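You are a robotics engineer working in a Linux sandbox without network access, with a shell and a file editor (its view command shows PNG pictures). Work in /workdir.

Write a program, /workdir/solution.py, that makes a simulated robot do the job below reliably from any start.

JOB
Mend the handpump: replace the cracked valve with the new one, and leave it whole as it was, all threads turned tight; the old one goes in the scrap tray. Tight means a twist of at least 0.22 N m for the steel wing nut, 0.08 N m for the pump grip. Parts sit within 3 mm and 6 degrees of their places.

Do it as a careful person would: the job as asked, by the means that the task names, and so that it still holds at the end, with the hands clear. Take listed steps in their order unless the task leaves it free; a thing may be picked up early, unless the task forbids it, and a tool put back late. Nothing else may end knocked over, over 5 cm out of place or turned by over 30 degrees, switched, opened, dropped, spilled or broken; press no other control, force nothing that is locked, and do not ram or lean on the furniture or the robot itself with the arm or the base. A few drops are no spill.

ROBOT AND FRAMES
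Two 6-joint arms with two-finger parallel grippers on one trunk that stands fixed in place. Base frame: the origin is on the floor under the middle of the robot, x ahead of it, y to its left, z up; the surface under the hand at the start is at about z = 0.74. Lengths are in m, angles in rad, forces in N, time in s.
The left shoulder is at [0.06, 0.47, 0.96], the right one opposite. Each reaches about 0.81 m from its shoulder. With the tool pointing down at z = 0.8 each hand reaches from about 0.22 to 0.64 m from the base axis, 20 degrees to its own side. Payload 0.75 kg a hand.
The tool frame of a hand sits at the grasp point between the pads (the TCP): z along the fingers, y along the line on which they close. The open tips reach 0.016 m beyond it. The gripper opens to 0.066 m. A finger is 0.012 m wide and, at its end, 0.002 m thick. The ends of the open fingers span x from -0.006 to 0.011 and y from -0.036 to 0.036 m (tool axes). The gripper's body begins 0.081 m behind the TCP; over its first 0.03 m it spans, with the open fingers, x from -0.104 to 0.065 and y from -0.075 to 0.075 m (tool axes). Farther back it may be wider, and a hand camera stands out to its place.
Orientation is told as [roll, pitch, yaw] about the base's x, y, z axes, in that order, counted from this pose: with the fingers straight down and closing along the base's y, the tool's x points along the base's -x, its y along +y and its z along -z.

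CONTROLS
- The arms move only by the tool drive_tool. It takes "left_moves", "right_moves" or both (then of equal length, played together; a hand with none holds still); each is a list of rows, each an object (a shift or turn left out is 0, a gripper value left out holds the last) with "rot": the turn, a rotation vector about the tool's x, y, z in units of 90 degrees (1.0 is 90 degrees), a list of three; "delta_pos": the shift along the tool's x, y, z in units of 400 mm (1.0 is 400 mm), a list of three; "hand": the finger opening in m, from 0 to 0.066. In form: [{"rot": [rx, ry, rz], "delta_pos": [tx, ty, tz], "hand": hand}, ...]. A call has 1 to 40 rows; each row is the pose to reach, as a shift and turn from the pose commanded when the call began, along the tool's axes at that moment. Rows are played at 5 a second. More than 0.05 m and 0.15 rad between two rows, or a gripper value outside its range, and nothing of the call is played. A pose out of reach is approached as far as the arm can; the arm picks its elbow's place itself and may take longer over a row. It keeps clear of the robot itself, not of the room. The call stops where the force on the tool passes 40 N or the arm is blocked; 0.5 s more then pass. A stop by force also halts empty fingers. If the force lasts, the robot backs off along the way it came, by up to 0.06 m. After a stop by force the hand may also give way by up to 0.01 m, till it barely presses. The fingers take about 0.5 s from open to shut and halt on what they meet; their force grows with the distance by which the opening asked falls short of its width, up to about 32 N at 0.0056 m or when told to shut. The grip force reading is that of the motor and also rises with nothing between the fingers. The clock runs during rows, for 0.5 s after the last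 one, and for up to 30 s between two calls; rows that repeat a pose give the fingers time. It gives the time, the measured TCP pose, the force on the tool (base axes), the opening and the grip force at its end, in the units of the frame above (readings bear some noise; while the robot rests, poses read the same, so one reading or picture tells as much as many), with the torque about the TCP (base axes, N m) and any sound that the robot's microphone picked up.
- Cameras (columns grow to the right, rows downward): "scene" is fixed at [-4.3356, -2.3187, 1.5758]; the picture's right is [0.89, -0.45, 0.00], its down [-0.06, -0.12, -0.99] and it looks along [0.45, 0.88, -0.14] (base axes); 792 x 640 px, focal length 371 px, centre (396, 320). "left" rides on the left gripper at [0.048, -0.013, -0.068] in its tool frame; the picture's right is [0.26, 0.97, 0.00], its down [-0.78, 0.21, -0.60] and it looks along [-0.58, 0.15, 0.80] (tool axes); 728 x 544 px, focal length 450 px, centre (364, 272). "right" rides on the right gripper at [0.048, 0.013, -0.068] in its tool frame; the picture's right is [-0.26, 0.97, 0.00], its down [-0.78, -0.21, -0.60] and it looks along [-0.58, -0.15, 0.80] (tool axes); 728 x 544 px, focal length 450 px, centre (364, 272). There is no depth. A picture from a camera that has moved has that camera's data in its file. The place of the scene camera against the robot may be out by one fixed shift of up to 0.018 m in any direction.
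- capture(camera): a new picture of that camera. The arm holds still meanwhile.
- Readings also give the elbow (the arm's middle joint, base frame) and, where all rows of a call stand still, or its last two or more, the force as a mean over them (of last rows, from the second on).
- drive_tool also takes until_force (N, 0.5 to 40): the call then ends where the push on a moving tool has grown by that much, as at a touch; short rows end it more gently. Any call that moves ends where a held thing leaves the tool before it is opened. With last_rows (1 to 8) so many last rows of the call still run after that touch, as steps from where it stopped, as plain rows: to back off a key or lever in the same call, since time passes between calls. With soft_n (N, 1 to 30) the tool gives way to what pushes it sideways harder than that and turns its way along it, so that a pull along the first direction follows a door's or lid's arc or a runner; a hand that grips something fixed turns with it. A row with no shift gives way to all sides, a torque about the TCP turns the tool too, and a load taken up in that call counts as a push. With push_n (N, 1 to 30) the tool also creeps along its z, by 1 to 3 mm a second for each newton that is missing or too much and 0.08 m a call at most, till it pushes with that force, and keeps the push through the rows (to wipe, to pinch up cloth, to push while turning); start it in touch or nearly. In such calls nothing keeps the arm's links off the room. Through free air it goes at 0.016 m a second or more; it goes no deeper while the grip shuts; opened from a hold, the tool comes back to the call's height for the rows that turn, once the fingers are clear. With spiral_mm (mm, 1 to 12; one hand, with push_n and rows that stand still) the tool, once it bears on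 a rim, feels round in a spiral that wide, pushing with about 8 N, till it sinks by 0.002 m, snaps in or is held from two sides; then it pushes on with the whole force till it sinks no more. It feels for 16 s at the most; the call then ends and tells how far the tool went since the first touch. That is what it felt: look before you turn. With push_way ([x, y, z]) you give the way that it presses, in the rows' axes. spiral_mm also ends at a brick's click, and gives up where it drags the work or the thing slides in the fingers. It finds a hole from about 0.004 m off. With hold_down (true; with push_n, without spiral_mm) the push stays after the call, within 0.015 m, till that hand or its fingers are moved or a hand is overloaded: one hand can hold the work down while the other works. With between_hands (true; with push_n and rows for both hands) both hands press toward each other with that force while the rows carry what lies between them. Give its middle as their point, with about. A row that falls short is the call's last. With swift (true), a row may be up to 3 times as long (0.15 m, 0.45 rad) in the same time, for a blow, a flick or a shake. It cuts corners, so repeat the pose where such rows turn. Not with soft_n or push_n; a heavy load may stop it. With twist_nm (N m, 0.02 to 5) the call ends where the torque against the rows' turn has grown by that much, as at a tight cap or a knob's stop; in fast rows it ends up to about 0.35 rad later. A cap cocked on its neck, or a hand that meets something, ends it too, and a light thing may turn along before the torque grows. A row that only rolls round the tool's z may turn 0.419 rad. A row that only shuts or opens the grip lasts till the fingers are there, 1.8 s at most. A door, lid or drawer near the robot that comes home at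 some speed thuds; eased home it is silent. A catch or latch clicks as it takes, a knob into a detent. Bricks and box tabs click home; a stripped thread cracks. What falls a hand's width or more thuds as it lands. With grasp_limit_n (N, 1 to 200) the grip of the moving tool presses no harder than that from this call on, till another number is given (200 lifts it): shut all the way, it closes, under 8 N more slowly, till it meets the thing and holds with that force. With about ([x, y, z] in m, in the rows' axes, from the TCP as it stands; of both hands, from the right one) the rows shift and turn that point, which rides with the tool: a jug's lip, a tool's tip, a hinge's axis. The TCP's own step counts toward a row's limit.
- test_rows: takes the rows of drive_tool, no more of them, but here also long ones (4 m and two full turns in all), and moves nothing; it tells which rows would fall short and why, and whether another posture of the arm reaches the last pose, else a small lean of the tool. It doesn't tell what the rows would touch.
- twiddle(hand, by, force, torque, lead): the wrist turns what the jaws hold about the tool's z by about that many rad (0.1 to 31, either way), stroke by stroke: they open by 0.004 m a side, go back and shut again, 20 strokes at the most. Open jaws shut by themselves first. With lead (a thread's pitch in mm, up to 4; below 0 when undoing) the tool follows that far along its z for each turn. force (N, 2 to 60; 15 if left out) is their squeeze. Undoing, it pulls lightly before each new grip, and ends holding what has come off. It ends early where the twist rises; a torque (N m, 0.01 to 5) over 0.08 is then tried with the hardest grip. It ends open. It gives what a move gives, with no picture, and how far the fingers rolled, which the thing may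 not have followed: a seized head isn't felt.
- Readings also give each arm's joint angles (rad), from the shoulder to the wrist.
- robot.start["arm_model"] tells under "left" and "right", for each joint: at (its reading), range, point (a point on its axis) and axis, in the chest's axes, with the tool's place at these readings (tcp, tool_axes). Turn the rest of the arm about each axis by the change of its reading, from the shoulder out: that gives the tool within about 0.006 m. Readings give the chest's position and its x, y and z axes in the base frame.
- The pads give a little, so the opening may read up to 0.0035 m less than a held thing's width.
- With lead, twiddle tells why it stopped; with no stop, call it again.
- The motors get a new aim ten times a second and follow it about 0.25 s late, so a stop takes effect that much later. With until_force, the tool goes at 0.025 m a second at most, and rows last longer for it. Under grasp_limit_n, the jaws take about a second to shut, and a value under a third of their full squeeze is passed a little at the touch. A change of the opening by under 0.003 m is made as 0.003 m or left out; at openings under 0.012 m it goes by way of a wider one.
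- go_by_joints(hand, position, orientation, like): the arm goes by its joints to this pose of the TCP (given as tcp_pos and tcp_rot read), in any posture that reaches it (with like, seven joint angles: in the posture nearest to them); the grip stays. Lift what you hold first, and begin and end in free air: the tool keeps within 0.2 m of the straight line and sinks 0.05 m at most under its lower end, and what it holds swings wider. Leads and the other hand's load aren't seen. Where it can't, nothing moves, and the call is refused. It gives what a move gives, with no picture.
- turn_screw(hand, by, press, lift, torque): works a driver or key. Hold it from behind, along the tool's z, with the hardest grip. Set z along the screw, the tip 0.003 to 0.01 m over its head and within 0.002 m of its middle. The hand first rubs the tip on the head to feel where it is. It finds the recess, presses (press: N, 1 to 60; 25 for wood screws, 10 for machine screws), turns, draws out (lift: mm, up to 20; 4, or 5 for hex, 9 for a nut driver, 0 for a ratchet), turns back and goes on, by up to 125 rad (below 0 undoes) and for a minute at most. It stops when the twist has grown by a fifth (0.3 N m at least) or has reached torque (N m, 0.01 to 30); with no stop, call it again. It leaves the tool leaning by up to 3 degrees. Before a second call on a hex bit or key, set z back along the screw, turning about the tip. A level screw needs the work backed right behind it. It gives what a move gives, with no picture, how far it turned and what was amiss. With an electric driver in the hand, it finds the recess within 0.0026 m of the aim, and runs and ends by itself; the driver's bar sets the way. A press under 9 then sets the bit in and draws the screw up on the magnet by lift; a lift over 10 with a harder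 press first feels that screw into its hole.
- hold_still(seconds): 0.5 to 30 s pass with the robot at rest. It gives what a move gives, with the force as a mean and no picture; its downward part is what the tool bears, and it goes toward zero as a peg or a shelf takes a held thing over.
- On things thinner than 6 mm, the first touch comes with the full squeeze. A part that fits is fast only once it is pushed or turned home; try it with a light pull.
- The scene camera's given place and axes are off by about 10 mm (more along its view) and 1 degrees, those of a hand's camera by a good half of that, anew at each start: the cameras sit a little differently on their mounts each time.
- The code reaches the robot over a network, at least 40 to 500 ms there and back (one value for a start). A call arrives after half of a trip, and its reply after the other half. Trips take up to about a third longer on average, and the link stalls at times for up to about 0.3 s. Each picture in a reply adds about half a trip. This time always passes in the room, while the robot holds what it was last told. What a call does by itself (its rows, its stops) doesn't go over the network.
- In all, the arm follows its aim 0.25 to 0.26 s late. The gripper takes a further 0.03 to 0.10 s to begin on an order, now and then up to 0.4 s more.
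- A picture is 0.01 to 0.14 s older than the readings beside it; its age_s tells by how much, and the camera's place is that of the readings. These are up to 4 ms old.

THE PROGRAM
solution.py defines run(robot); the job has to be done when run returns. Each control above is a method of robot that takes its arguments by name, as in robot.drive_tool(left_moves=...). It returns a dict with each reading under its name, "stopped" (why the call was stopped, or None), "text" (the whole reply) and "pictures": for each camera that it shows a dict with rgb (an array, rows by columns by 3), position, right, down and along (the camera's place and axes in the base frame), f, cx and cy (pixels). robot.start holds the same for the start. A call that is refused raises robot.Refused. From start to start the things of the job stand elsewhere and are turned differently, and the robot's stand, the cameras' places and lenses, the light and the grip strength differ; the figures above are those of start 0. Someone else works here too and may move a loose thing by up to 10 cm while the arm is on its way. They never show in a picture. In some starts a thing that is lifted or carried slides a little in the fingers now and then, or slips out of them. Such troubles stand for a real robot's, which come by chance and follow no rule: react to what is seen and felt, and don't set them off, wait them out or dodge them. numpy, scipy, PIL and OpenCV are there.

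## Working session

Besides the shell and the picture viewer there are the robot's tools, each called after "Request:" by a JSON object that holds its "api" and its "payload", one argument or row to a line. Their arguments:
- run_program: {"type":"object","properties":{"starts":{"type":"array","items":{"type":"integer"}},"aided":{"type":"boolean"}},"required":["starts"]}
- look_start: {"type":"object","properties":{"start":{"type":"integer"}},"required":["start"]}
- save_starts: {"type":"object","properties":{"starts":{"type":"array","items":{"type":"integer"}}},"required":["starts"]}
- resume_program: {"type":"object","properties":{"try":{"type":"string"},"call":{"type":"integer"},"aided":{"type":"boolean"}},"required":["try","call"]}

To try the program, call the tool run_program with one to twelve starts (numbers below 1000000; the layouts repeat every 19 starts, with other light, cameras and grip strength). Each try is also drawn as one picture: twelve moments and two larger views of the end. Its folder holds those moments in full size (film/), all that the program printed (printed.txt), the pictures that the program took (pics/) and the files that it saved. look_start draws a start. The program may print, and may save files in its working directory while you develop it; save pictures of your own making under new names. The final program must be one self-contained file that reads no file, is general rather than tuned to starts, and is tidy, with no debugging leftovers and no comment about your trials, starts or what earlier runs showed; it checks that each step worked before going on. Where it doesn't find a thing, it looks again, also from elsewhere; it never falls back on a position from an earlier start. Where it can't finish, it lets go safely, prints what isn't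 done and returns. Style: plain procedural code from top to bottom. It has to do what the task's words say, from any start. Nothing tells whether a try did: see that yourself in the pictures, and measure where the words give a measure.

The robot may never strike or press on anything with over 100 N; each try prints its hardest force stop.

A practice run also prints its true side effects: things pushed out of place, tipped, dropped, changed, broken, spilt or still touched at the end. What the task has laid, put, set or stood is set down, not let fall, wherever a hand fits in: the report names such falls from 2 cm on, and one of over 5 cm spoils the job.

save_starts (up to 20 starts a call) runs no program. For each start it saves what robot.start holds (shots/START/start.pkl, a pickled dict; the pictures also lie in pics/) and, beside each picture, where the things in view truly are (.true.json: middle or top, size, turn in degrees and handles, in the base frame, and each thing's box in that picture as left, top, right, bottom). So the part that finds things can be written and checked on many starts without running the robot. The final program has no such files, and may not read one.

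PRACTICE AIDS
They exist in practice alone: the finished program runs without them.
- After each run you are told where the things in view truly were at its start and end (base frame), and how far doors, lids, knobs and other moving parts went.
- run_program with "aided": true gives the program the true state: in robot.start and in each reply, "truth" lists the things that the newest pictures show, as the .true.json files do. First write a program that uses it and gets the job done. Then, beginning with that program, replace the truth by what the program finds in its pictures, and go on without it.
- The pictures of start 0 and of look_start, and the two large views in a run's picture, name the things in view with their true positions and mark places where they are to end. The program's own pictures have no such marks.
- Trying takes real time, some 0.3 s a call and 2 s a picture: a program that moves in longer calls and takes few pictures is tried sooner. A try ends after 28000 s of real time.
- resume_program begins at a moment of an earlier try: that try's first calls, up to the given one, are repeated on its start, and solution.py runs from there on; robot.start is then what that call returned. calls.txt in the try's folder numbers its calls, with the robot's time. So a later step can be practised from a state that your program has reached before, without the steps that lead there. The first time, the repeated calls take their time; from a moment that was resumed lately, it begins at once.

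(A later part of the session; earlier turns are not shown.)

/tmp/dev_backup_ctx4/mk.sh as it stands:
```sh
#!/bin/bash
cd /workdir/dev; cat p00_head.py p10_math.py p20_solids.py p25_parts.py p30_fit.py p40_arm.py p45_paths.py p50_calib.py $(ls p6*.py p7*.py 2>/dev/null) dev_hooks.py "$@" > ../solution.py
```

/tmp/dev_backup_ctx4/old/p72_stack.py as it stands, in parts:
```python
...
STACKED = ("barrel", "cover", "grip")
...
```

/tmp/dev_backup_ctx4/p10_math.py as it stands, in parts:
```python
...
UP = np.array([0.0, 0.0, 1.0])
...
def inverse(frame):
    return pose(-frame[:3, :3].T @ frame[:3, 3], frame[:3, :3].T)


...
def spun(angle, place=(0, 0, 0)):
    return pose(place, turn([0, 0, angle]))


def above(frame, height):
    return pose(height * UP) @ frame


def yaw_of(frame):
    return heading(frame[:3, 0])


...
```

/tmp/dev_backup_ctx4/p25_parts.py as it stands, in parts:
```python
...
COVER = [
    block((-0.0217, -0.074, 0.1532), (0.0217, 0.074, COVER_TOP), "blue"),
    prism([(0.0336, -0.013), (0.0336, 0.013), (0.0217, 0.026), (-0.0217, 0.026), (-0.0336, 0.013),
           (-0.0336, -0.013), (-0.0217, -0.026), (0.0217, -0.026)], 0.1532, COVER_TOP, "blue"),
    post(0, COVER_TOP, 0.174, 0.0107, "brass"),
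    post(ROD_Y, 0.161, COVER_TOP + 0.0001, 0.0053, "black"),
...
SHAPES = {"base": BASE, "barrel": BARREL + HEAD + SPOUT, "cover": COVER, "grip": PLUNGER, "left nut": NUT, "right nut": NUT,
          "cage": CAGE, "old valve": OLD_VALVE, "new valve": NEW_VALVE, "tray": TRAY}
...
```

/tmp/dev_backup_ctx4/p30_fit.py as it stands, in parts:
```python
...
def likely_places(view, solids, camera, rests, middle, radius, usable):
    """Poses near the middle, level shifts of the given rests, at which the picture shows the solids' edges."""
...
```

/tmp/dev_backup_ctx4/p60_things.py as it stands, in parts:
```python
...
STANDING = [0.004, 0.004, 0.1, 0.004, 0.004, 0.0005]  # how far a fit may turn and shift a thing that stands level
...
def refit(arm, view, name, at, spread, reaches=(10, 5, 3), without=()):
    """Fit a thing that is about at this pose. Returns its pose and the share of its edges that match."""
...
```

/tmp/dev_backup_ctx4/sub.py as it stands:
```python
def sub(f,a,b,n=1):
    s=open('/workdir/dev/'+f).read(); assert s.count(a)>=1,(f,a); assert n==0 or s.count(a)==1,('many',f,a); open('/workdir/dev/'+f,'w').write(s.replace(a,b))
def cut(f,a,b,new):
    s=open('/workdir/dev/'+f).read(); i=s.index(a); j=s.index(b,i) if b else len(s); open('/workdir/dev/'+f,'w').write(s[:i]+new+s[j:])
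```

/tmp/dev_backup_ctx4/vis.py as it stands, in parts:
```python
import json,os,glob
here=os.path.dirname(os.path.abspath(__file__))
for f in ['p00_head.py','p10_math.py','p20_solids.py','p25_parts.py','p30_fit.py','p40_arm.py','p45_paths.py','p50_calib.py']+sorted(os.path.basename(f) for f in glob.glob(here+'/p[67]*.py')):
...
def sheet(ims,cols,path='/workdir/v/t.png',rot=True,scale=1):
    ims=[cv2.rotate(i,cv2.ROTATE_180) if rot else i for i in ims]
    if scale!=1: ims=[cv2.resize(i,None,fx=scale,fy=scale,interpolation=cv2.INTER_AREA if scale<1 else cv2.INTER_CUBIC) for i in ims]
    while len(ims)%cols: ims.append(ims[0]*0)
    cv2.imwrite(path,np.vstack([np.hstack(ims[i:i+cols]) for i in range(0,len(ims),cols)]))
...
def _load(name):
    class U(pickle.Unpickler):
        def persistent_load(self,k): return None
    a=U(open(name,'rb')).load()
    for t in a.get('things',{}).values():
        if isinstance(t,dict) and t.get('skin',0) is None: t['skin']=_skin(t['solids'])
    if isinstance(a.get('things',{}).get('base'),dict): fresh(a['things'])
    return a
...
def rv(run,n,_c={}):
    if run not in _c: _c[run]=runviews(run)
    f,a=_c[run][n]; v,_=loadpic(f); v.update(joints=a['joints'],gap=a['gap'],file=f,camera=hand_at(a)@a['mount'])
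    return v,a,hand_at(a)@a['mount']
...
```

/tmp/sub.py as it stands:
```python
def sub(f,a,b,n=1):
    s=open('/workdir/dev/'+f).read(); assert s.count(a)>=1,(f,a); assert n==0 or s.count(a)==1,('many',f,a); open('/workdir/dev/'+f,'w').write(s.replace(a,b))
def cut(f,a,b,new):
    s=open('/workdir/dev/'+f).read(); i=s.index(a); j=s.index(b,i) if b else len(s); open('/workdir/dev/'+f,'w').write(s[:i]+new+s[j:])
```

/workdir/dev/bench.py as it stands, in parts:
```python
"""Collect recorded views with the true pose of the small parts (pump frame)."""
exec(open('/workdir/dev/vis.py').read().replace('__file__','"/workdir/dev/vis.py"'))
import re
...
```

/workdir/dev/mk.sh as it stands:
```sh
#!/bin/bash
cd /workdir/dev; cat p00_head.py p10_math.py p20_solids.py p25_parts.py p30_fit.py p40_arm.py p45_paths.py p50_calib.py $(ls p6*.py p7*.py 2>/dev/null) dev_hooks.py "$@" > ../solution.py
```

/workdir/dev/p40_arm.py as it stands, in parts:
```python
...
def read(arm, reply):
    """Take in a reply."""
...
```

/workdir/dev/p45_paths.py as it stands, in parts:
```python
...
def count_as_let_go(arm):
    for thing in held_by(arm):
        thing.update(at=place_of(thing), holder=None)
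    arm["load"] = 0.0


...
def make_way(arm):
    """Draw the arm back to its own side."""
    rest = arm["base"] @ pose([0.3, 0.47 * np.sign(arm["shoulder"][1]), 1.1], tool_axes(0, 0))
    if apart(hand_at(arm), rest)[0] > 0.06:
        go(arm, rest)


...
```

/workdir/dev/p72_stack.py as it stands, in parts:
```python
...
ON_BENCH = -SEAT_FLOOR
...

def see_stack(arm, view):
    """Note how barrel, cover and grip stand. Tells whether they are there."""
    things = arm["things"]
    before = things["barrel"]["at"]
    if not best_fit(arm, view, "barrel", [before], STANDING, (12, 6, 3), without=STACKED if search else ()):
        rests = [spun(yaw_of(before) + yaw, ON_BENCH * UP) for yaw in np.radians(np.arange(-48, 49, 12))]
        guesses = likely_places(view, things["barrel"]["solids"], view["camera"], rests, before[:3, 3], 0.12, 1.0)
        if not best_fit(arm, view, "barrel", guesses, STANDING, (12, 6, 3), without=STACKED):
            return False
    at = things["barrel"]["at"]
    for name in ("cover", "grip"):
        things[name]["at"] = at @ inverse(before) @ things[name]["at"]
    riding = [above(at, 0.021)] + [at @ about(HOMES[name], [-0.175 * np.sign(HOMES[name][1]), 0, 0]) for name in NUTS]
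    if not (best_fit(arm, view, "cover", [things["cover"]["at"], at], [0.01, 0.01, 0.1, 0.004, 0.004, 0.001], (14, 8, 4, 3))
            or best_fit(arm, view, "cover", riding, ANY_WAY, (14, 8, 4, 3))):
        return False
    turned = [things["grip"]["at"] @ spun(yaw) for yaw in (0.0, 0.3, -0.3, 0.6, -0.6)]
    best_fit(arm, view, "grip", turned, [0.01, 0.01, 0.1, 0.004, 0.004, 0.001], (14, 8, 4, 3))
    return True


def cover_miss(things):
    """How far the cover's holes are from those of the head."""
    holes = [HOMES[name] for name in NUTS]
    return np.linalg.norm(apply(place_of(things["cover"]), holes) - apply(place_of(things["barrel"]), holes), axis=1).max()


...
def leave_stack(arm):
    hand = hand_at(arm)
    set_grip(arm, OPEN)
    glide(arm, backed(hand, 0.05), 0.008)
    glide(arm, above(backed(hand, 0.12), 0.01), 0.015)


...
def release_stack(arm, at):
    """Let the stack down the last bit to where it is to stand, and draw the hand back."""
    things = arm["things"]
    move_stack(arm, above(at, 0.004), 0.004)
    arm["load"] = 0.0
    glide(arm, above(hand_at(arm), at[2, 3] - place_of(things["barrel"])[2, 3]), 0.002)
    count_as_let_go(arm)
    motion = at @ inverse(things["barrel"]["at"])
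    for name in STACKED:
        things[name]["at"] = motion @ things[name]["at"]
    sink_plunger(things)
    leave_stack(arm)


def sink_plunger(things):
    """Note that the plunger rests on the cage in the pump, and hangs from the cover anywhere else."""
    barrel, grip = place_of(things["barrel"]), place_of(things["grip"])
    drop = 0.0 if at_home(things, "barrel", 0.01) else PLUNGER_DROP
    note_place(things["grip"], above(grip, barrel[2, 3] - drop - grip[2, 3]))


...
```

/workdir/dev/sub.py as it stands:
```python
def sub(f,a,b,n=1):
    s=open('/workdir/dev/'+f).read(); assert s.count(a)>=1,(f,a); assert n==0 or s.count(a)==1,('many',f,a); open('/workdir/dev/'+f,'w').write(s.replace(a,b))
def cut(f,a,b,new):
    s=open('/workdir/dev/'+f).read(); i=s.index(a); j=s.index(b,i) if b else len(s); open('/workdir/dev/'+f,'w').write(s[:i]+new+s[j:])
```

```bash
cd /workdir/dev; cat > /tmp/ed.py <<'EOF'
import sys; sys.path.insert(0,'/workdir/dev')
from sub import *
cut('p72_stack.py','def see_stack(arm, view):','    riding = [above(at, 0.021)]','''def note_stack_at(things, at):
    """Note a pose for the standing barrel, and move the notes of cover and grip along with it."""
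    motion = at @ inverse(things["barrel"]["at"])
    for name in STACKED:
        things[name]["at"] = motion @ things[name]["at"]
    sink_plunger(things)


def stack_guesses(view, at):
    """Poses at which the stack may stand: first the noted one, then what the picture suggests on the bench near by."""
    yield at
    rests = [spun(yaw_of(at) + yaw, ON_BENCH * UP) for yaw in np.radians(np.arange(-48, 49, 12))]
    yield from likely_places(view, SHAPES["barrel"] + COVER, view["camera"], rests, at[:3, 3], 0.12, 1.0)


def see_stack(arm, view):
    """Note how barrel, cover and grip stand. Tells whether they are there."""
    things = arm["things"]
    before = things["barrel"]["at"]
    for guess in stack_guesses(view, before):
        note_stack_at(things, guess)
        at, share = refit(arm, view, "barrel", guess, STANDING, (12, 6, 3))
        note_stack_at(things, at if share >= 0.6 else before)
        if share >= 0.6:
            break
    else:
        return False
''')
sub('p72_stack.py','''    count_as_let_go(arm)
    motion = at @ inverse(things["barrel"]["at"])
    for name in STACKED:
        things[name]["at"] = motion @ things[name]["at"]
    sink_plunger(things)
    leave_stack(arm)
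''','''    count_as_let_go(arm)
    note_stack_at(things, at)
    leave_stack(arm)
''')
sub('p72_stack.py','''    things = arm["things"]
    make_way(arm["other"])
    for swing in (0.0, 0.5, -0.5, 0.9, -0.9):
''','''    things = arm["things"]
    x, y, _ = things["barrel"]["at"][:3, 3]
    note_stack_at(things, spun(yaw_of(things["barrel"]["at"]), [x, y, 0.0 if np.hypot(x, y) < 0.1 else ON_BENCH]))
    make_way(arm["other"])
    for swing in (0.0, 0.5, -0.5, 0.9, -0.9):
''')
EOF
python /tmp/ed.py; cat > /tmp/t1.py <<'EOF'
exec(open('/workdir/dev/vis.py').read().replace('__file__','"/workdir/dev/vis.py"'))
import time
for run,n in (('043_start17',37),('043_start7',54)):
  for d,yaw in (((0,0),0),((0.06,0.03),0.2),((-0.05,0.08),-0.3),((0.02,-0.09),0.5)):
    v,a,c=rv(run,n); a=_load('/workdir/runs/%s/view%03d.pkl'%(run,n)); T=a['things']; t0=T['barrel']['at']
    note_stack_at(T,spun(yaw,t0[:3,3]+[*d,0])); t=time.time()
    ok=see_stack(a,v); print(run,d,ok,(T['barrel']['at'][:3,3]*1000).round(1),np.degrees(yaw_of(T['barrel']['at'])).round(1),round(cover_miss(T)*1000,1),round(time.time()-t,1))
EOF
python /tmp/t1.py
```

```text
043_start17 (0, 0) True [ -0.8 230.7 -34.9] 0.5 3.7 0.9
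043_start17 (0.06, 0.03) True [ -0.8 230.7 -34.9] 0.5 3.7 6.6
043_start17 (-0.05, 0.08) True [ -0.8 230.7 -34.9] 0.5 3.7 6.3
043_start17 (0.02, -0.09) True [ -0.8 230.7 -34.8] 0.5 3.7 6.7
043_start7 (0, 0) True [ -1.2 231.  -35. ] -0.2 0.6 0.9
043_start7 (0.06, 0.03) True [ -1.2 231.  -34.9] -0.2 0.6 6.2
043_start7 (-0.05, 0.08) True [ -1.2 231.  -35. ] -0.2 0.6 5.9
043_start7 (0.02, -0.09) True [ -1.2 231.  -35. ] -0.2 0.6 6.7
```

```bash
cd /workdir; bash dev/mk.sh x0.py; python dev/lint.py | grep -v unused
```

```text
(no output)
```

Request:
{"api": "run_program", "payload": {
  "starts": [100,101,102,103,104,105,106,107,108,109,110,112],
  "aided": true
}}

```text
start 100: the program ran to its end; ended at 1290 s after 469 calls; force stops 0; side effects: none; picture: runs/044_start100/film.png
truly, at the start (base frame, m): new valve middle [0.609, 0.187, 0.751], turned -113.0 degrees; pump barrel middle [0.49, 0.2, 0.82], turned -90.0 degrees; pump plunger middle [0.49, 0.2, 0.875], turned -90.0 degrees; spout head middle [0.467, 0.2, 0.875], turned -90.0 degrees; pump cover middle [0.49, 0.2, 0.903], turned -90.0 degrees; steel wing nut middle [0.49, 0.26, 0.913], turned -90.0 degrees; steel wing nut middle [0.49, 0.14, 0.913], turned -90.0 degrees; pump grip middle [0.49, 0.2, 0.948], turned -90.0 degrees; scrap top [0.435, -0.056, 0.744], turned -123.0 degrees; scrap tray middle [0.435, -0.056, 0.755], turned -123.0 degrees
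truly, at the end (base frame, m): pump barrel middle [0.49, 0.2, 0.82], turned -91.0 degrees; pump plunger middle [0.49, 0.2, 0.875], turned -90.0 degrees; spout head middle [0.467, 0.2, 0.875], turned -91.0 degrees; pump cover middle [0.49, 0.2, 0.903], turned -91.0 degrees; steel wing nut middle [0.49, 0.26, 0.913], turned -31.0 degrees; steel wing nut middle [0.49, 0.14, 0.913], turned 50.0 degrees; pump grip middle [0.49, 0.2, 0.948], turned -90.0 degrees; cracked valve middle [0.433, -0.058, 0.755], turned 14.0 degrees; scrap top [0.435, -0.056, 0.744], turned -123.0 degrees; crusher crank middle [0.539, -0.612, 0.773], turned -2.0 degrees
the new valve cannot be put there as it is held
the left hand cannot get at the new valve
The pump is mended.

start 101: the program ran to its end; ended at 1306 s after 439 calls; force stops 0; side effects: none; picture: runs/044_start101/film.png
truly, at the start (base frame, m): new valve middle [0.567, -0.004, 0.751], turned -68.0 degrees; pump barrel middle [0.49, 0.15, 0.82], turned -90.0 degrees; spout head middle [0.467, 0.15, 0.875], turned -90.0 degrees; pump cover middle [0.49, 0.15, 0.903], turned -90.0 degrees; steel wing nut middle [0.49, 0.21, 0.913], turned -90.0 degrees; steel wing nut middle [0.49, 0.09, 0.913], turned -90.0 degrees; pump grip middle [0.49, 0.15, 0.948], turned -90.0 degrees; scrap top [0.63, -0.15, 0.744], turned -90.0 degrees
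truly, at the end (base frame, m): pump barrel middle [0.49, 0.149, 0.82], turned -91.0 degrees; pump plunger middle [0.49, 0.15, 0.875], turned -89.0 degrees; spout head middle [0.467, 0.15, 0.875], turned -91.0 degrees; pump cover middle [0.49, 0.149, 0.903], turned -91.0 degrees; steel wing nut middle [0.49, 0.21, 0.913], turned 129.0 degrees; steel wing nut middle [0.49, 0.09, 0.913], turned -138.0 degrees; pump grip middle [0.49, 0.15, 0.948], turned -89.0 degrees; cracked valve middle [0.632, -0.15, 0.755], turned -130.0 degrees; scrap top [0.63, -0.15, 0.744], turned -90.0 degrees
The pump is mended.

start 102: the program ran to its end; ended at 1031 s after 198 calls; force stops 0; side effects: none; picture: runs/044_start102/film.png
truly, at the start (base frame, m): new valve middle [0.392, -0.097, 0.751], turned -113.0 degrees; pump barrel middle [0.49, 0.1, 0.82], turned -90.0 degrees; pump plunger middle [0.49, 0.1, 0.875], turned -90.0 degrees; spout head middle [0.467, 0.1, 0.875], turned -90.0 degrees; pump cover middle [0.49, 0.1, 0.903], turned -90.0 degrees; steel wing nut middle [0.49, 0.16, 0.913], turned -90.0 degrees; steel wing nut middle [0.49, 0.04, 0.913], turned -90.0 degrees; pump grip middle [0.49, 0.1, 0.948], turned -90.0 degrees; scrap top [0.63, -0.2, 0.744], turned -90.0 degrees
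truly, at the end (base frame, m): new valve middle [0.392, -0.097, 0.751], turned -113.0 degrees; pump barrel middle [0.49, 0.1, 0.82], turned -90.0 degrees; pump plunger middle [0.49, 0.1, 0.875], turned -90.0 degrees; spout head middle [0.467, 0.1, 0.875], turned -90.0 degrees; pump cover middle [0.49, 0.1, 0.903], turned -89.0 degrees; steel wing nut middle [0.327, 0.171, 0.751], turned -59.0 degrees; steel wing nut middle [0.498, 0.053, 0.91], turned 152.0 degrees; pump grip middle [0.49, 0.1, 0.948], turned -90.0 degrees; scrap top [0.63, -0.2, 0.744], turned -90.0 degrees
the right nut is not where it was
Cannot go on: the right nut is not to be found
Not done: take off the right wing nut
Not done: lift off barrel, head and cover
Not done: take out the cage
Not done: put the cracked valve in the scrap tray
Not done: put in the new valve
Not done: put back the cage
Not done: put back barrel, head and cover
Not done: screw on the left wing nut
Not done: screw on the right wing nut
Not done: tighten the wing nuts

start 103: the program ran to its end; ended at 1432 s after 491 calls; force stops 0; side effects: none; picture: runs/044_start103/film.png
truly, at the start (base frame, m): new valve middle [0.347, 0.163, 0.751], turned -174.0 degrees; pump barrel middle [0.49, 0.15, 0.82], turned -90.0 degrees; pump plunger middle [0.49, 0.15, 0.875], turned -90.0 degrees; spout head middle [0.467, 0.15, 0.875], turned -90.0 degrees; pump cover middle [0.49, 0.15, 0.903], turned -90.0 degrees; steel wing nut middle [0.49, 0.21, 0.913], turned -90.0 degrees; steel wing nut middle [0.49, 0.09, 0.913], turned -90.0 degrees; pump grip middle [0.49, 0.15, 0.948], turned -90.0 degrees; scrap top [0.56, -0.052, 0.744], turned 28.0 degrees; scrap tray middle [0.56, -0.052,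 0.755], turned 28.0 degrees
truly, at the end (base frame, m): pump barrel middle [0.49, 0.15, 0.82], turned -91.0 degrees; pump plunger middle [0.49, 0.15, 0.875], turned -90.0 degrees; spout head middle [0.467, 0.15, 0.875], turned -90.0 degrees; pump cover middle [0.491, 0.15, 0.903], turned -90.0 degrees; steel wing nut middle [0.49, 0.21, 0.913], turned 129.0 degrees; steel wing nut middle [0.49, 0.09, 0.913], turned -140.0 degrees; pump grip middle [0.49, 0.15, 0.948], turned -90.0 degrees; cracked valve middle [0.558, -0.053, 0.755], turned -125.0 degrees; scrap top [0.56, -0.052, 0.744], turned 28.0 degrees
the left nut is not where it was
The pump is mended.

start 104: the program ran to its end; ended at 1257 s after 464 calls; force stops 0; side effects: none; picture: runs/044_start104/film.png
truly, at the start (base frame, m): new valve middle [0.377, -0.053, 0.751], turned 2.0 degrees; spout head middle [0.467, 0.1, 0.875], turned -90.0 degrees; pump cover middle [0.49, 0.1, 0.903], turned -90.0 degrees; steel wing nut middle [0.49, 0.04, 0.913], turned -90.0 degrees; scrap top [0.63, -0.2, 0.744], turned -90.0 degrees
truly, at the end (base frame, m): pump barrel middle [0.49, 0.1, 0.82], turned -91.0 degrees; pump plunger middle [0.49, 0.1, 0.875], turned -91.0 degrees; spout head middle [0.467, 0.1, 0.875], turned -90.0 degrees; pump cover middle [0.491, 0.1, 0.903], turned -90.0 degrees; steel wing nut middle [0.49, 0.16, 0.913], turned -27.0 degrees; steel wing nut middle [0.49, 0.04, 0.913], turned 71.0 degrees; pump grip middle [0.49, 0.1, 0.948], turned -91.0 degrees; cracked valve middle [0.631, -0.199, 0.755], turned -120.0 degrees; scrap top [0.63, -0.2, 0.744], turned -90.0 degrees
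The pump is mended.

start 105: the program ran to its end; ended at 1270 s after 485 calls; force stops 0; side effects: none; picture: runs/044_start105/film.png
truly, at the start (base frame, m): new valve middle [0.38, 0.153, 0.751], turned -149.0 degrees; pump barrel middle [0.49, 0.1, 0.82], turned -90.0 degrees; spout head middle [0.467, 0.1, 0.875], turned -90.0 degrees; pump cover middle [0.49, 0.1, 0.903], turned -90.0 degrees; steel wing nut middle [0.49, 0.16, 0.913], turned -90.0 degrees; steel wing nut middle [0.49, 0.04, 0.913], turned -90.0 degrees; pump grip middle [0.49, 0.1, 0.948], turned -90.0 degrees; scrap top [0.63, -0.2, 0.744], turned -90.0 degrees
truly, at the end (base frame, m): pump barrel middle [0.49, 0.1, 0.82], turned -91.0 degrees; pump plunger middle [0.49, 0.1, 0.875], turned -90.0 degrees; spout head middle [0.467, 0.101, 0.875], turned -91.0 degrees; pump cover middle [0.49, 0.1, 0.903], turned -91.0 degrees; steel wing nut middle [0.49, 0.16, 0.913], turned -32.0 degrees; steel wing nut middle [0.49, 0.04, 0.913], turned -106.0 degrees; pump grip middle [0.49, 0.1, 0.948], turned -90.0 degrees; cracked valve middle [0.629, -0.199, 0.755], turned -137.0 degrees; scrap top [0.63, -0.2, 0.744], turned -90.0 degrees
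The pump is mended.

start 106: the program ran to its end; ended at 1308 s after 484 calls; force stops 0; side effects: none; picture: runs/044_start106/film.png
truly, at the start (base frame, m): new valve middle [0.382, 0.047, 0.751], turned -67.0 degrees; pump barrel middle [0.49, 0.1, 0.82], turned -90.0 degrees; spout head middle [0.467, 0.1, 0.875], turned -90.0 degrees; pump cover middle [0.49, 0.1, 0.903], turned -90.0 degrees; steel wing nut middle [0.49, 0.16, 0.913], turned -90.0 degrees; pump grip middle [0.49, 0.1, 0.948], turned -90.0 degrees; scrap top [0.63, -0.2, 0.744], turned -90.0 degrees
truly, at the end (base frame, m): pump barrel middle [0.49, 0.1, 0.82], turned -91.0 degrees; pump plunger middle [0.49, 0.1, 0.875], turned -91.0 degrees; spout head middle [0.467, 0.101, 0.875], turned -91.0 degrees; pump cover middle [0.49, 0.101, 0.903], turned -91.0 degrees; steel wing nut middle [0.49, 0.16, 0.913], turned -33.0 degrees; steel wing nut middle [0.49, 0.04, 0.913], turned 179.0 degrees; pump grip middle [0.49, 0.1, 0.948], turned -91.0 degrees; cracked valve middle [0.631, -0.2, 0.755], turned -138.0 degrees; scrap top [0.63, -0.2, 0.744], turned -90.0 degrees
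The pump is mended.

start 107: the program ran to its end; ended at 1426 s after 556 calls; force stops 0; side effects: none; picture: runs/044_start107/film.png
truly, at the start (base frame, m): new valve middle [0.41, -0.133, 0.751], turned 112.0 degrees; pump barrel middle [0.49, 0.1, 0.82], turned -90.0 degrees; spout head middle [0.467, 0.1, 0.875], turned -90.0 degrees; pump cover middle [0.49, 0.1, 0.903], turned -90.0 degrees; steel wing nut middle [0.49, 0.16, 0.913], turned -90.0 degrees; steel wing nut middle [0.49, 0.04, 0.913], turned -90.0 degrees; pump grip middle [0.49, 0.1, 0.948], turned -90.0 degrees; scrap top [0.63, -0.2, 0.744], turned -90.0 degrees
truly, at the end (base frame, m): pump barrel middle [0.49, 0.1, 0.82], turned -91.0 degrees; pump plunger middle [0.49, 0.1, 0.875], turned -90.0 degrees; spout head middle [0.467, 0.101, 0.875], turned -90.0 degrees; pump cover middle [0.49, 0.101, 0.903], turned -91.0 degrees; steel wing nut middle [0.49, 0.16, 0.913], turned -30.0 degrees; steel wing nut middle [0.49, 0.04, 0.913], turned -176.0 degrees; pump grip middle [0.49, 0.1, 0.948], turned -90.0 degrees; cracked valve middle [0.631, -0.201, 0.755], turned -120.0 degrees; scrap top [0.63, -0.2, 0.744], turned -90.0 degrees
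The pump is mended.

start 108: the program ran to its end; ended at 1448 s after 497 calls; force stops 0; side effects: none; picture: runs/044_start108/film.png
truly, at the start (base frame, m): new valve middle [0.403, -0.125, 0.751], turned 29.0 degrees; pump barrel middle [0.49, 0.1, 0.82], turned -90.0 degrees; spout head middle [0.467, 0.1, 0.875], turned -90.0 degrees; pump cover middle [0.49, 0.1, 0.903], turned -90.0 degrees; steel wing nut middle [0.49, 0.04, 0.913], turned -90.0 degrees; pump grip middle [0.49, 0.1, 0.948], turned -90.0 degrees; scrap top [0.63, -0.2, 0.744], turned -90.0 degrees
truly, at the end (base frame, m): pump barrel middle [0.49, 0.099, 0.82], turned -91.0 degrees; pump plunger middle [0.49, 0.1, 0.875], turned -93.0 degrees; spout head middle [0.468, 0.1, 0.875], turned -90.0 degrees; pump cover middle [0.491, 0.1, 0.903], turned -90.0 degrees; steel wing nut middle [0.49, 0.16, 0.913], turned -31.0 degrees; steel wing nut middle [0.49, 0.04, 0.913], turned -84.0 degrees; pump grip middle [0.49, 0.1, 0.948], turned -93.0 degrees; cracked valve middle [0.63, -0.202, 0.755], turned -132.0 degrees; scrap top [0.63, -0.2, 0.744], turned -90.0 degrees
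the right nut is not where it was
The pump is mended.

start 109: the program ran to its end; ended at 1391 s after 504 calls; force stops 0; side effects: none; picture: runs/044_start109/film.png
truly, at the start (base frame, m): new valve middle [0.434, -0.052, 0.751], turned 81.0 degrees; pump barrel middle [0.49, 0.1, 0.82], turned -90.0 degrees; spout head middle [0.467, 0.1, 0.875], turned -90.0 degrees; pump cover middle [0.49, 0.1, 0.903], turned -90.0 degrees; steel wing nut middle [0.49, 0.16, 0.913], turned -90.0 degrees; steel wing nut middle [0.49, 0.04, 0.913], turned -90.0 degrees; pump grip middle [0.49, 0.1, 0.948], turned -90.0 degrees; scrap top [0.63, -0.2, 0.744], turned -90.0 degrees
truly, at the end (base frame, m): pump barrel middle [0.49, 0.1, 0.82], turned -90.0 degrees; pump plunger middle [0.49, 0.1, 0.875], turned -90.0 degrees; spout head middle [0.467, 0.1, 0.875], turned -91.0 degrees; pump cover middle [0.49, 0.1, 0.903], turned -90.0 degrees; steel wing nut middle [0.49, 0.16, 0.913], turned -35.0 degrees; steel wing nut middle [0.49, 0.04, 0.913], turned 72.0 degrees; pump grip middle [0.49, 0.1, 0.948], turned -90.0 degrees; cracked valve middle [0.63, -0.2, 0.755], turned -121.0 degrees; scrap top [0.63, -0.2, 0.744], turned -90.0 degrees
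The pump is mended.

start 110: the program ran to its end; ended at 1338 s after 510 calls; force stops 0; side effects: none; picture: runs/044_start110/film.png
truly, at the start (base frame, m): new valve middle [0.318, 0.051, 0.751], turned 125.0 degrees; pump barrel middle [0.49, 0.1, 0.82], turned -90.0 degrees; pump plunger middle [0.49, 0.1, 0.875], turned -90.0 degrees; spout head middle [0.467, 0.1, 0.875], turned -90.0 degrees; pump cover middle [0.49, 0.1, 0.903], turned -90.0 degrees; steel wing nut middle [0.49, 0.16, 0.913], turned -90.0 degrees; steel wing nut middle [0.49, 0.04, 0.913], turned -90.0 degrees; pump grip middle [0.49, 0.1, 0.948], turned -90.0 degrees; scrap top [0.63, -0.2, 0.744], turned -90.0 degrees
truly, at the end (base frame, m): pump barrel middle [0.49, 0.1, 0.82], turned -91.0 degrees; pump plunger middle [0.49, 0.1, 0.875], turned -89.0 degrees; spout head middle [0.467, 0.101, 0.875], turned -91.0 degrees; pump cover middle [0.49, 0.101, 0.903], turned -91.0 degrees; steel wing nut middle [0.49, 0.16, 0.913], turned -31.0 degrees; steel wing nut middle [0.49, 0.04, 0.913], turned -112.0 degrees; pump grip middle [0.49, 0.1, 0.948], turned -89.0 degrees; cracked valve middle [0.63, -0.2, 0.755], turned -153.0 degrees; scrap top [0.63, -0.2, 0.744], turned -90.0 degrees
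The pump is mended.

start 112: the program ran to its end; ended at 1257 s after 471 calls; force stops 0; side effects: none; picture: runs/044_start112/film.png
truly, at the start (base frame, m): new valve middle [0.409, -0.093, 0.751], turned -82.0 degrees; pump barrel middle [0.49, 0.1, 0.82], turned -90.0 degrees; pump plunger middle [0.49, 0.1, 0.875], turned -90.0 degrees; spout head middle [0.467, 0.1, 0.875], turned -90.0 degrees; pump cover middle [0.49, 0.1, 0.903], turned -90.0 degrees; steel wing nut middle [0.49, 0.16, 0.913], turned -90.0 degrees; pump grip middle [0.49, 0.1, 0.948], turned -90.0 degrees; scrap top [0.545, -0.089, 0.744], turned 177.0 degrees; scrap tray middle [0.545, -0.089, 0.755], turned 177.0 degrees
truly, at the end (base frame, m): pump barrel middle [0.49, 0.1, 0.82], turned -90.0 degrees; pump plunger middle [0.49, 0.1, 0.875], turned -89.0 degrees; spout head middle [0.467, 0.1, 0.875], turned -90.0 degrees; pump cover middle [0.491, 0.1, 0.903], turned -90.0 degrees; steel wing nut middle [0.49, 0.16, 0.913], turned -32.0 degrees; steel wing nut middle [0.49, 0.04, 0.913], turned -170.0 degrees; pump grip middle [0.49, 0.1, 0.948], turned -89.0 degrees; cracked valve middle [0.543, -0.089, 0.755], turned -124.0 degrees; scrap top [0.545, -0.089, 0.744], turned 176.0 degrees
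The pump is mended.
```

```bash
cd /workdir; awk '/take off the right/{p=1} p' runs/044_start102/log.txt | grep -vE "TRUTH (pump|spout|new|scrap|leaf)|leg \[" | cut -c1-200 | head -130
```

```text
##### take off the right wing nut
fork right nut 0.506422229969047 (np.float64(19.999999999999993), np.float64(0.5321702212792911))
   . l t=292.3 n=19 p=[ -9.04 -56.17 206.56] gap=27.4 F=[-5.5  5.5 -1.8] T=[ 0.02 -0.03  0.  ] lag=[ 0.1  -0.24 -1.79 -0.09  0.23 -0.05]  
picture 31 left t=292.3
      TRUTH steel wing nut [0.327, 0.171, 0.751] yaw -59.0 tilt 0 [0.74, 0.762]
      TRUTH steel wing nut [0.49, 0.04, 0.913] yaw -90.0 tilt 0 [0.902, 0.923]
sight 0.84 230 off [ 0.04 -0.11 -0.13] 0.13
refit right nut 0.86 140 0.03 [  0.63 -59.93 162.23] yaw -1.0 moved [0.63 0.07 0.23] [-0.1   0.23 -0.97]
   . l t=299.5 n=26 p=[ -2.67 -56.   181.92] gap=27.5 F=[-1.3 -0.2  3.3] T=[ 0.17  0.11 -0.09] lag=[-0.08 -0.97 -0.42 -0.15 -0.73  0.65]  
stroke right nut 151.0 height 0.7487378898751661 twist 0.14163397488404048
   . l t=305.5 n=26 p=[ -3.57 -57.89 182.64] gap=27.7 F=[-2.8  2.1 -0.8] T=[ 0.02 -0.05 -0.06] lag=[-0.16 -0.78 -0.75 -0.1  -0.22  0.53]  
stroke right nut 180.0 height 1.373219242753772 twist 0.061531969921863265
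   . l t=311.6 n=26 p=[ -3.22 -57.58 182.72] gap=27.5 F=[-3.2  2.7 -0.8] T=[ 0.08  0.03 -0.07] lag=[-0.18 -0.78 -0.87 -0.21 -0.11  0.68]  
stroke right nut 180.0 height 1.9971765718732863 twist 0.09206519901233365
   . l t=317.6 n=26 p=[ -3.45 -58.21 183.74] gap=27.7 F=[-5.3  5.5 -1.5] T=[ 0.08 -0.02 -0.08] lag=[-0.27 -1.05 -0.28 -0.2  -0.56  0.93]  
stroke right nut 179.0 height 2.6202549346844797 twist 0.09970713690978933
   . l t=323.7 n=26 p=[ -2.71 -57.86 182.98] gap=27.5 F=[ 0.2 -0.5  0.1] T=[ 0.1   0.08 -0.09] lag=[-0.06 -1.04 -0.52 -0.2  -0.21  0.95]  
stroke right nut 179.0 height 3.243262902618189 twist 0.11845627830719113
   . l t=329.9 n=27 p=[ -2.77 -57.47 184.83] gap=27.5 F=[ 0.7 -1.2  0.4] T=[ 0.06  0.06 -0.04] lag=[-0.15 -0.77 -0.85 -0.21 -0.07  0.85]  
stroke right nut 180.0 height 3.8666244466748583 twist 0.058489352989013095
   . l t=336.0 n=26 p=[ -2.55 -57.23 185.69] gap=27.5 F=[-3.2  3.5 -0.7] T=[ 0.07  0.01 -0.06] lag=[-0.17 -0.97 -0.44 -0.1  -0.45  0.8 ]  
stroke right nut 180.0 height 4.490164346874382 twist 0.07885778796674194
   . l t=342.5 n=28 p=[ -2.2  -57.65 186.25] gap=27.5 F=[-0.7  0.1  1.5] T=[ 0.04  0.09 -0.04] lag=[-0.   -1.07 -0.2  -0.25 -0.46  0.76]  
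stroke right nut 180.0 height 5.113839854181546 twist 0.05305042858587073
   . l t=348.6 n=26 p=[ -1.97 -57.74 185.49] gap=27.5 F=[ 0.3 -2.7  1. ] T=[ 0.1   0.08 -0.07] lag=[-0.1  -0.97 -0.71 -0.23  0.05  0.76]  
stroke right nut 180.0 height 5.7375169755903785 twist 0.09990959259702417
   . l t=354.6 n=26 p=[ -4.14 -60.11 186.98] gap=27.5 F=[-0.7  0.  -0.9] T=[-0.01  0.02 -0.06] lag=[-0.4  -0.94 -0.61 -0.26 -0.01  0.83]  
stroke right nut 180.0 height 6.360952942994854 twist 0.05465882933916936
   . l t=360.7 n=26 p=[ -2.35 -57.56 188.15] gap=27.7 F=[-3.2  3.5 -1. ] T=[ 0.04 -0.01 -0.13] lag=[-0.17 -1.04 -0.31 -0.11 -0.44  0.87]  
stroke right nut 180.0 height 6.9842570964992365 twist 0.13552550369608948
   . l t=366.3 n=23 p=[ -1.57 -58.13 188.23] gap=27.5 F=[ 0.7 -0.7  1.2] T=[-0.02  0.04 -0.07] lag=[-0.06 -0.92 -0.66  0.03  0.16  0.46]  
stroke right nut 120.0 height 7.3997067932319025 twist 0.06169068861048432
   . l t=367.5 n=2 p=[-13.32 -61.51 213.51] gap=27.4 F=[ 0.5 -0.6 -1.7] T=[-0.02  0.    0.04] lag=[ 0.1  -2.   -1.43 -0.16  0.15 -0.26]  
picture 32 left t=367.5
      TRUTH steel wing nut [0.327, 0.171, 0.751] yaw -59.0 tilt 0 [0.74, 0.762]
      TRUTH steel wing nut [0.49, 0.04, 0.92] yaw 176.0 tilt 0 [0.909, 0.931]
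sight 0.91 384 off [-0.43  0.64  0.22] 0.37
refit right nut 0.87 153 0.07 [  0.16 -59.58 169.41] yaw -94.4 moved [0.16 0.42 0.01] [-0.19  0.07  0.58]
   . l t=375.4 n=26 p=[ -1.23 -58.11 191.23] gap=27.4 F=[-0.7  0.7 -0.5] T=[ 0.02 -0.03 -0.08] lag=[-0.08 -0.75 -0.54 -0.18  0.07  0.59]  
stroke right nut 180.0 height 7.4 twist 0.08132927646689415
   . l t=381.5 n=26 p=[ -0.79 -57.35 191.01] gap=27.4 F=[-3.8  4.3 -0.2] T=[ 0.    0.02 -0.07] lag=[ 0.06 -0.86 -0.32 -0.06 -0.17  0.27]  
stroke right nut 180.0 height 7.4 twist 0.06720522974339439
   . l t=383.6 n=2 p=[-13.54 -61.3  211.91] gap=27.4 F=[-0.6  0.1 -2.2] T=[-0.05  0.02  0.03] lag=[-0.   -1.9  -1.96 -0.23  0.49 -0.67]  
   . l t=386.7 n=6 p=[ -7.68 -62.05 236.27] gap=27.4 F=[-4.7  7.8 -2.1] T=[-0.09  0.03  0.03] lag=[ 0.31 -0.64 -0.78 -0.7  -0.19 -0.06]  
   . l t=388.8 n=2 p=[ -7.88 -62.15 236.18] gap=30.4 F=[-1.8  2.  -0.2] T=[-0.01 -0.05  0.02] lag=[ 0.32 -0.64 -0.78 -0.81 -0.2  -0.05]  
picture 33 left t=388.8
      TRUTH steel wing nut [0.327, 0.171, 0.751] yaw -59.0 tilt 0 [0.74, 0.762]
      TRUTH steel wing nut [0.498, 0.053, 0.91] yaw 152.0 tilt 90 [0.896, 0.925]
sight 0.86 185 off [-0.08  0.2  -1.22] 0.4
refit right nut 0.1 24 0.04 [ -0.4  -59.93 168.73] yaw -93.4 moved [-0.4   0.07 -0.67] [-0.01 -0.04  1.08]
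likely [(0.38, array([-0.  , -0.06])), (0.35, array([-0.  , -0.06])), (0.33, array([ 0.  , -0.06])), (0.25, array([-0.  , -0.06]))]
refit right nut 0.1 24 0.04 [ -0.39 -59.93 168.74] yaw -93.4 moved [-0.39  0.07 -0.66] [-0.   -0.04  1.04]
refit right nut 0.08 17 0.07 [ -0.74 -61.26 163.22] yaw 97.9 moved [ 0.26 -0.26  0.22] [-0.01  0.04  1.92]
refit right nut 0.19 31 0.06 [ -0.93 -58.81 162.05] yaw 0.3 moved [-0.6   0.19 -0.95] [ 0.01 -0.05  0.28]
refit right nut 0.13 23 0.07 [  0.32 -61.44 162.87] yaw 134.3 moved [-0.01 -0.44 -0.13] [ 0.05  0.   -9.69]
refit right nut 0.11 23 0.05 [ -1.58 -58.86 162.22] yaw 32.4 moved [-0.58  0.14 -0.78] [ 0.   -0.04 -3.57]
   . l t=394.9 n=8 p=[-69.51 -57.56 260.94] gap=66.1 F=[ 6.  -6.9  1.4] T=[ 0.   -0.04  0.02] lag=[-0.15 -2.15 -0.07  0.37  0.18 -0.29]  
picture 34 left t=394.9
      TRUTH steel wing nut [0.327, 0.171, 0.751] yaw -59.0 tilt 0 [0.74, 0.762]
      TRUTH steel wing nut [0.498, 0.053, 0.91] yaw 152.0 tilt 90 [0.896, 0.925]
sight 0.9 526 off [0.06 0.65 0.23] 0.23
refit right nut 0.07 12 0.2 [ -0.23 -60.06 169.  ] yaw -90.6 moved [-0.23 -0.06 -0.4 ] [ 0.01 -0.04  3.91]
likely [(0.42, array([-0.  , -0.06])), (0.36, array([-0.  , -0.06])), (0.32, array([-0.  , -0.06])), (0.32, array([-0.  , -0.06]))]
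refit right nut 0.07 9 0.2 [ -0.04 -59.96 169.24] yaw -98.5 moved [-0.04  0.04 -0.16] [-0.01 -0.01 -3.97]
refit right nut 0.24 25 0.07 [ -1.17 -58.29 162.58] yaw 95.3 moved [-0.17  0.71 -0.42] [-0.06 -0.01 -0.69]
refit right nut 0.15 20 0.07 [ -1.12 -58.48 162.75] yaw -0.3 moved [-0.12  0.52 -0.25] [-0.01 -0.01 -0.31]
refit right nut 0.13 20 0.1 [ -1.11 -58.46 162.87] yaw 54.6 moved [-0.11  0.54 -0.13] [-0.01 -0.   -5.38]
refit right nut 0.12 18 0.07 [ -1.25 -58.44 162.53] yaw 159.4 moved [-0.25  0.56 -0.47] [-0.01 -0.03  3.39]
   . l t=399.9 n=1 p=[-72.7  -63.81 259.2 ] gap=66.1 F=[-4.9  6.  -3. ] T=[ 0.03 -0.02 -0.06] lag=[ 0.18 -0.4  -1.68 -0.09  0.43  0.52]  
picture 35 left t=399.9
      TRUTH steel wing nut [0.327, 0.171, 0.751] yaw -59.0 tilt 0 [0.74, 0.762]
      TRUTH steel wing nut [0.498, 0.053, 0.91] yaw 152.0 tilt 90 [0.896, 0.925]
sight 0.88 530 off [-0.01  0.78  0.11] 0.23
refit right nut 0.15 20 0.15 [ -0.25 -60.24 168.82] yaw -98.1 moved [-0.25 -0.24 -0.58] [-0.01 -0.01 -3.61]
likely [(0.45, array([-0.  , -0.06])), (0.39, array([-0.  , -0.06])), (0.37, array([-0.  , -0.06])), (0.34, array([-0.  , -0.06]))]
refit right nut 0.16 20 0.15 [ -0.31 -60.24 168.75] yaw -94.3 moved [-0.31 -0.24 -0.65] [ 0.   -0.02  0.18]
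refit right nut 0.03 4 0.07 [ -0.9  -60.98 163.21] yaw 82.4 moved [0.1  0.02 0.21] [ 0.    0.01 -1.6 ]
refit right nut 0.12 14 0.07 [ -0.92 -60.93 163.19] yaw 4.2 moved [0.08 0.07 0.19] [ 0.02  0.01 -7.76]
refit right nut 0.14 20 0.07 [ -1.14 -58.93 162.77] yaw 129.2 moved [-0.14  0.07 -0.23] [-0.01 -0.02 -2.79]
refit right nut 0.09 11 0.07 [ -1.18 -61.28 162.68] yaw 165.5 moved [-0.18 -0.28 -0.32] [ 0.03 -0.02 -2.46]
   . l t=407.6 n=14 p=[-37.8   29.85 291.73] gap=66.1 F=[ 6.8 -4.3  1.4] T=[0.06 0.01 0.02] lag=[-0.12 -1.96 -0.02  0.17  0.02 -0.28]  
picture 36 left t=407.6
      TRUTH steel wing nut [0.327, 0.171, 0.751] yaw -59.0 tilt 0 [0.74, 0.762]
      TRUTH steel wing nut [0.498, 0.053, 0.91] yaw 152.0 tilt 90 [0.896, 0.925]
sight 0.88 264 off [0.66 0.33 0.35] 0.23
refit right nut 0.07 10 0.2 [ -0.   -60.04 169.45] yaw -96.6 moved [-0.   -0.04  0.05] [ 0.01 -0.   -2.11]
likely [(0.27, array([ 0.  , -0.06])), (0.26, array([ 0.  , -0.06])), (0.25, array([ 0.  , -0.06]))]
refit right nut 0.07 11 0.2 [ -0.01 -60.06 169.48] yaw -96.5 moved [-0.01 -0.06  0.08] [ 0.01 -0.01 -1.98]
refit right nut 0.16 16 0.05 [  0.96 -59.08 163.03] yaw 162.7 moved [-0.04 -0.08  0.03] [ 0.03 -0.   -5.27]
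refit right nut 0.16 15 0.17 [  0.87 -58.86 162.69] yaw 69.9 moved [-0.13  0.14 -0.31] [-0.01 -0.01 -2.07]
refit right nut 0.06 7 0.14 [  0.87 -60.19 168.17] yaw 4.1 moved [-0.13 -0.19  0.17] [0.01 0.   4.13]
   . l t=413.6 n=7 p=[-112.72    1.91  223.71] gap=66.1 F=[ 3.7 -3.8  0.7] T=[ 0.04  0.03 -0.06] lag=[ 0.22 -1.96  0.17 -0.11 -0.21  0.26]  
picture 37 left t=413.6
      TRUTH steel wing nut [0.327, 0.171, 0.751] yaw -59.0 tilt 0 [0.74, 0.762]
      TRUTH steel wing nut [0.498, 0.053, 0.91] yaw 152.0 tilt 90 [0.896, 0.925]
refit right nut 0.0 0 0.0 [  0. -60.   0.] yaw -94.5 moved [0. 0. 0.] [0. 0. 0.]
likely [(0.64, array([ 0.09, -0.28])), (0.62, array([ 0.09, -0.28])), (0.61, array([ 0.09, -0.28])), (0.58, array([ 0.15, -0.23]))]
refit right nut 0.41 13 0.1 [  91.24 -282.47   -0.02] yaw 168.1 moved [-1.82 -0.14 -0.02] [-0.   -0.    0.11]
refit right nut 0.63 10 0.08 [  91.94 -283.01   -0.05] yaw -0.0 moved [-1.13  1.9  -0.05] [-0.   -0.   -0.04]
refit right nut 0.25 2 0.12 [  89.55 -277.77   -0.  ] yaw 48.0 moved [-0.93 -0.62 -0.  ] [-0.   -0.   -0.02]
refit right nut 0.11 6 0.22 [ 150.7  -226.77   -0.  ] yaw 96.2 moved [ 0.76  1.26 -0.  ] [-0.    0.    0.22]
   . l t=424.5 n=10 p=[-120.38 -102.5   156.04] gap=66.1 F=[-3.4  5.3 -1.2] T=[-0.02  0.08 -0.04] lag=[ 0.39 -0.69 -0.89 -0.51 -0.04  0.56]  
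picture 38 left t=424.5
      TRUTH steel wing nut [0.327, 0.171, 0.751] yaw -59.0 tilt 0 [0.74, 0.762]
      TRUTH steel wing nut [0.498, 0.053, 0.91] yaw 152.0 tilt 90 [0.896, 0.925]
likely [(0.47, array([ 0.15, -0.04])), (0.46, array([0.16, 0.04])), (0.46, array([0.16, 0.03])), (0.44, array([0.16, 0.03]))]
refit right nut 0.0 0 0.22 [152.81 -40.63   0.  ] yaw 132.0 moved [0. 0. 0.] [0. 0. 0.]
refit right nut 0.0 0 0.22 [163.57  41.16  -0.  ] yaw 132.0 moved [-0.01  0.01 -0.  ] [-0.    0.    0.01]
refit right nut 0.0 0 0.22 [159.27  26.09   0.  ] yaw 60.0 moved [0. 0. 0.] [0. 0. 0.]
refit right nut 0.0 0 0.22 [157.12  28.24   0.  ] yaw 156.0 moved [0. 0. 0.] [0. 0. 0.]
   . l t=451.8 n=29 p=[ -8.27 114.08 103.75] gap=66.1 F=[-3.9  2.1  0.1] T=[ 0.04  0.04 -0.01] lag=[-0.2  -0.55 -0.79  0.7  -0.21 -0.38]  
picture 39 left t=451.8
      TRUTH steel wing nut [0.327, 0.171, 0.751] yaw -59.0 tilt 0 [0.74, 0.762]
      TRUTH steel wing nut [0.498, 0.053, 0.91] yaw 152.0 tilt 90 [0.896, 0.925]
likely [(0.41, array([0.16, 0.02])), (0.4, array([ 0.11, -0.2 ])), (0.39, array([ 0.11, -0.2 ])), (0.39, array([ 0.13, -0.18]))]
refit right nut 0.0 0 0.21 [163.85  24.14  -0.  ] yaw 144.0 moved [-0.06  0.03 -0.  ] [ 0.   -0.   -0.04]
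refit right nut 0.0 0 0.2 [ 114.3  -198.08    0.  ] yaw 84.0 moved [-0.   -0.06  0.  ] [0. 0. 0.]
refit right nut 0.08 3 0.2 [ 114.56 -200.42    0.02] yaw 132.0 moved [ 0.26 -0.24  0.02] [0. 0. 0.]
refit right nut 0.03 1 0.21 [ 133.31 -183.09   -0.  ] yaw 0.3 moved [-0.4  -0.16 -0.  ] [-0.   -0.    0.29]
   . l t=470.8 n=18 p=[-199.47  -59.63  189.71] gap=66.1 F=[-2.4  5.5 -0.2] T=[ 0.05  0.01 -0.08] lag=[-0.01  0.15 -2.14  0.35  0.46  0.06]  
picture 40 left t=470.8
      TRUTH steel wing nut [0.327, 0.171, 0.751] yaw -59.0 tilt 0 [0.74, 0.762]
      TRUTH steel wing nut [0.498, 0.053, 0.91] yaw 152.0 tilt 90 [0.896, 0.925]
likely [(0.33, array([-0.18,  0.02])), (0.33, array([-0.07,  0.05])), (0.32, array([-0.2 ,  0.04])), (0.32, array([-0.31, -0.13]))]
refit right nut 0.14 13 0.19 [-184.22   22.37    0.  ] yaw 5.0 moved [ 0.64 -0.38  0.  ] [-0.    0.01  4.98]
refit right nut 0.06 3 0.23 [-74.42  48.76  -0.  ] yaw 0.2 moved [-0.08  0.   -0.  ] [-0.   -0.    0.16]
refit right nut 0.0 0 0.19 [-202.2    40.09    0.  ] yaw 60.0 moved [0. 0. 0.] [0. 0. 0.]
refit right nut 0.0 0 0.2 [-312.72 -128.94    0.  ] yaw 36.0 moved [0. 0. 0.] [0. 0. 0.]
   . l t=484.7 n=7 p=[ -77.9  -156.26  132.71] gap=66.1 F=[-3.6  5.6  0.5] T=[ 0.03  0.03 -0.04] lag=[-0.13 -0.51 -1.23 -0.43 -0.37  0.7 ]  
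picture 41 left t=484.7
```

```bash
cd /workdir/runs/044_start102/pics; ls | sed -n 60,90p | tr '\n' ' '; cat > /tmp/t2.py <<'EOF'
exec(open('/workdir/dev/vis.py').read().replace('__file__','"/workdir/dev/vis.py"'))
ims=[rv('044_start102',n)[0]['raw'][...,::-1] for n in (33,34,36,37)]
sheet(ims,2)
EOF
python /tmp/t2.py
```

```text
100_left.png 107_left.json 107_left.png 114_left.json 114_left.png 119_left.json 119_left.png 122_left.json 122_left.png 140_left.json 140_left.png 147_left.json 147_left.png 149_left.json 149_left.png 152_left.json 152_left.png 154_left.json 154_left.png 156_left.json 156_left.png 159_left.json 159_left.png 162_left.json 162_left.png 164_left.json 164_left.png 167_left.json 167_left.png 170_left.json 170_left.png 
```

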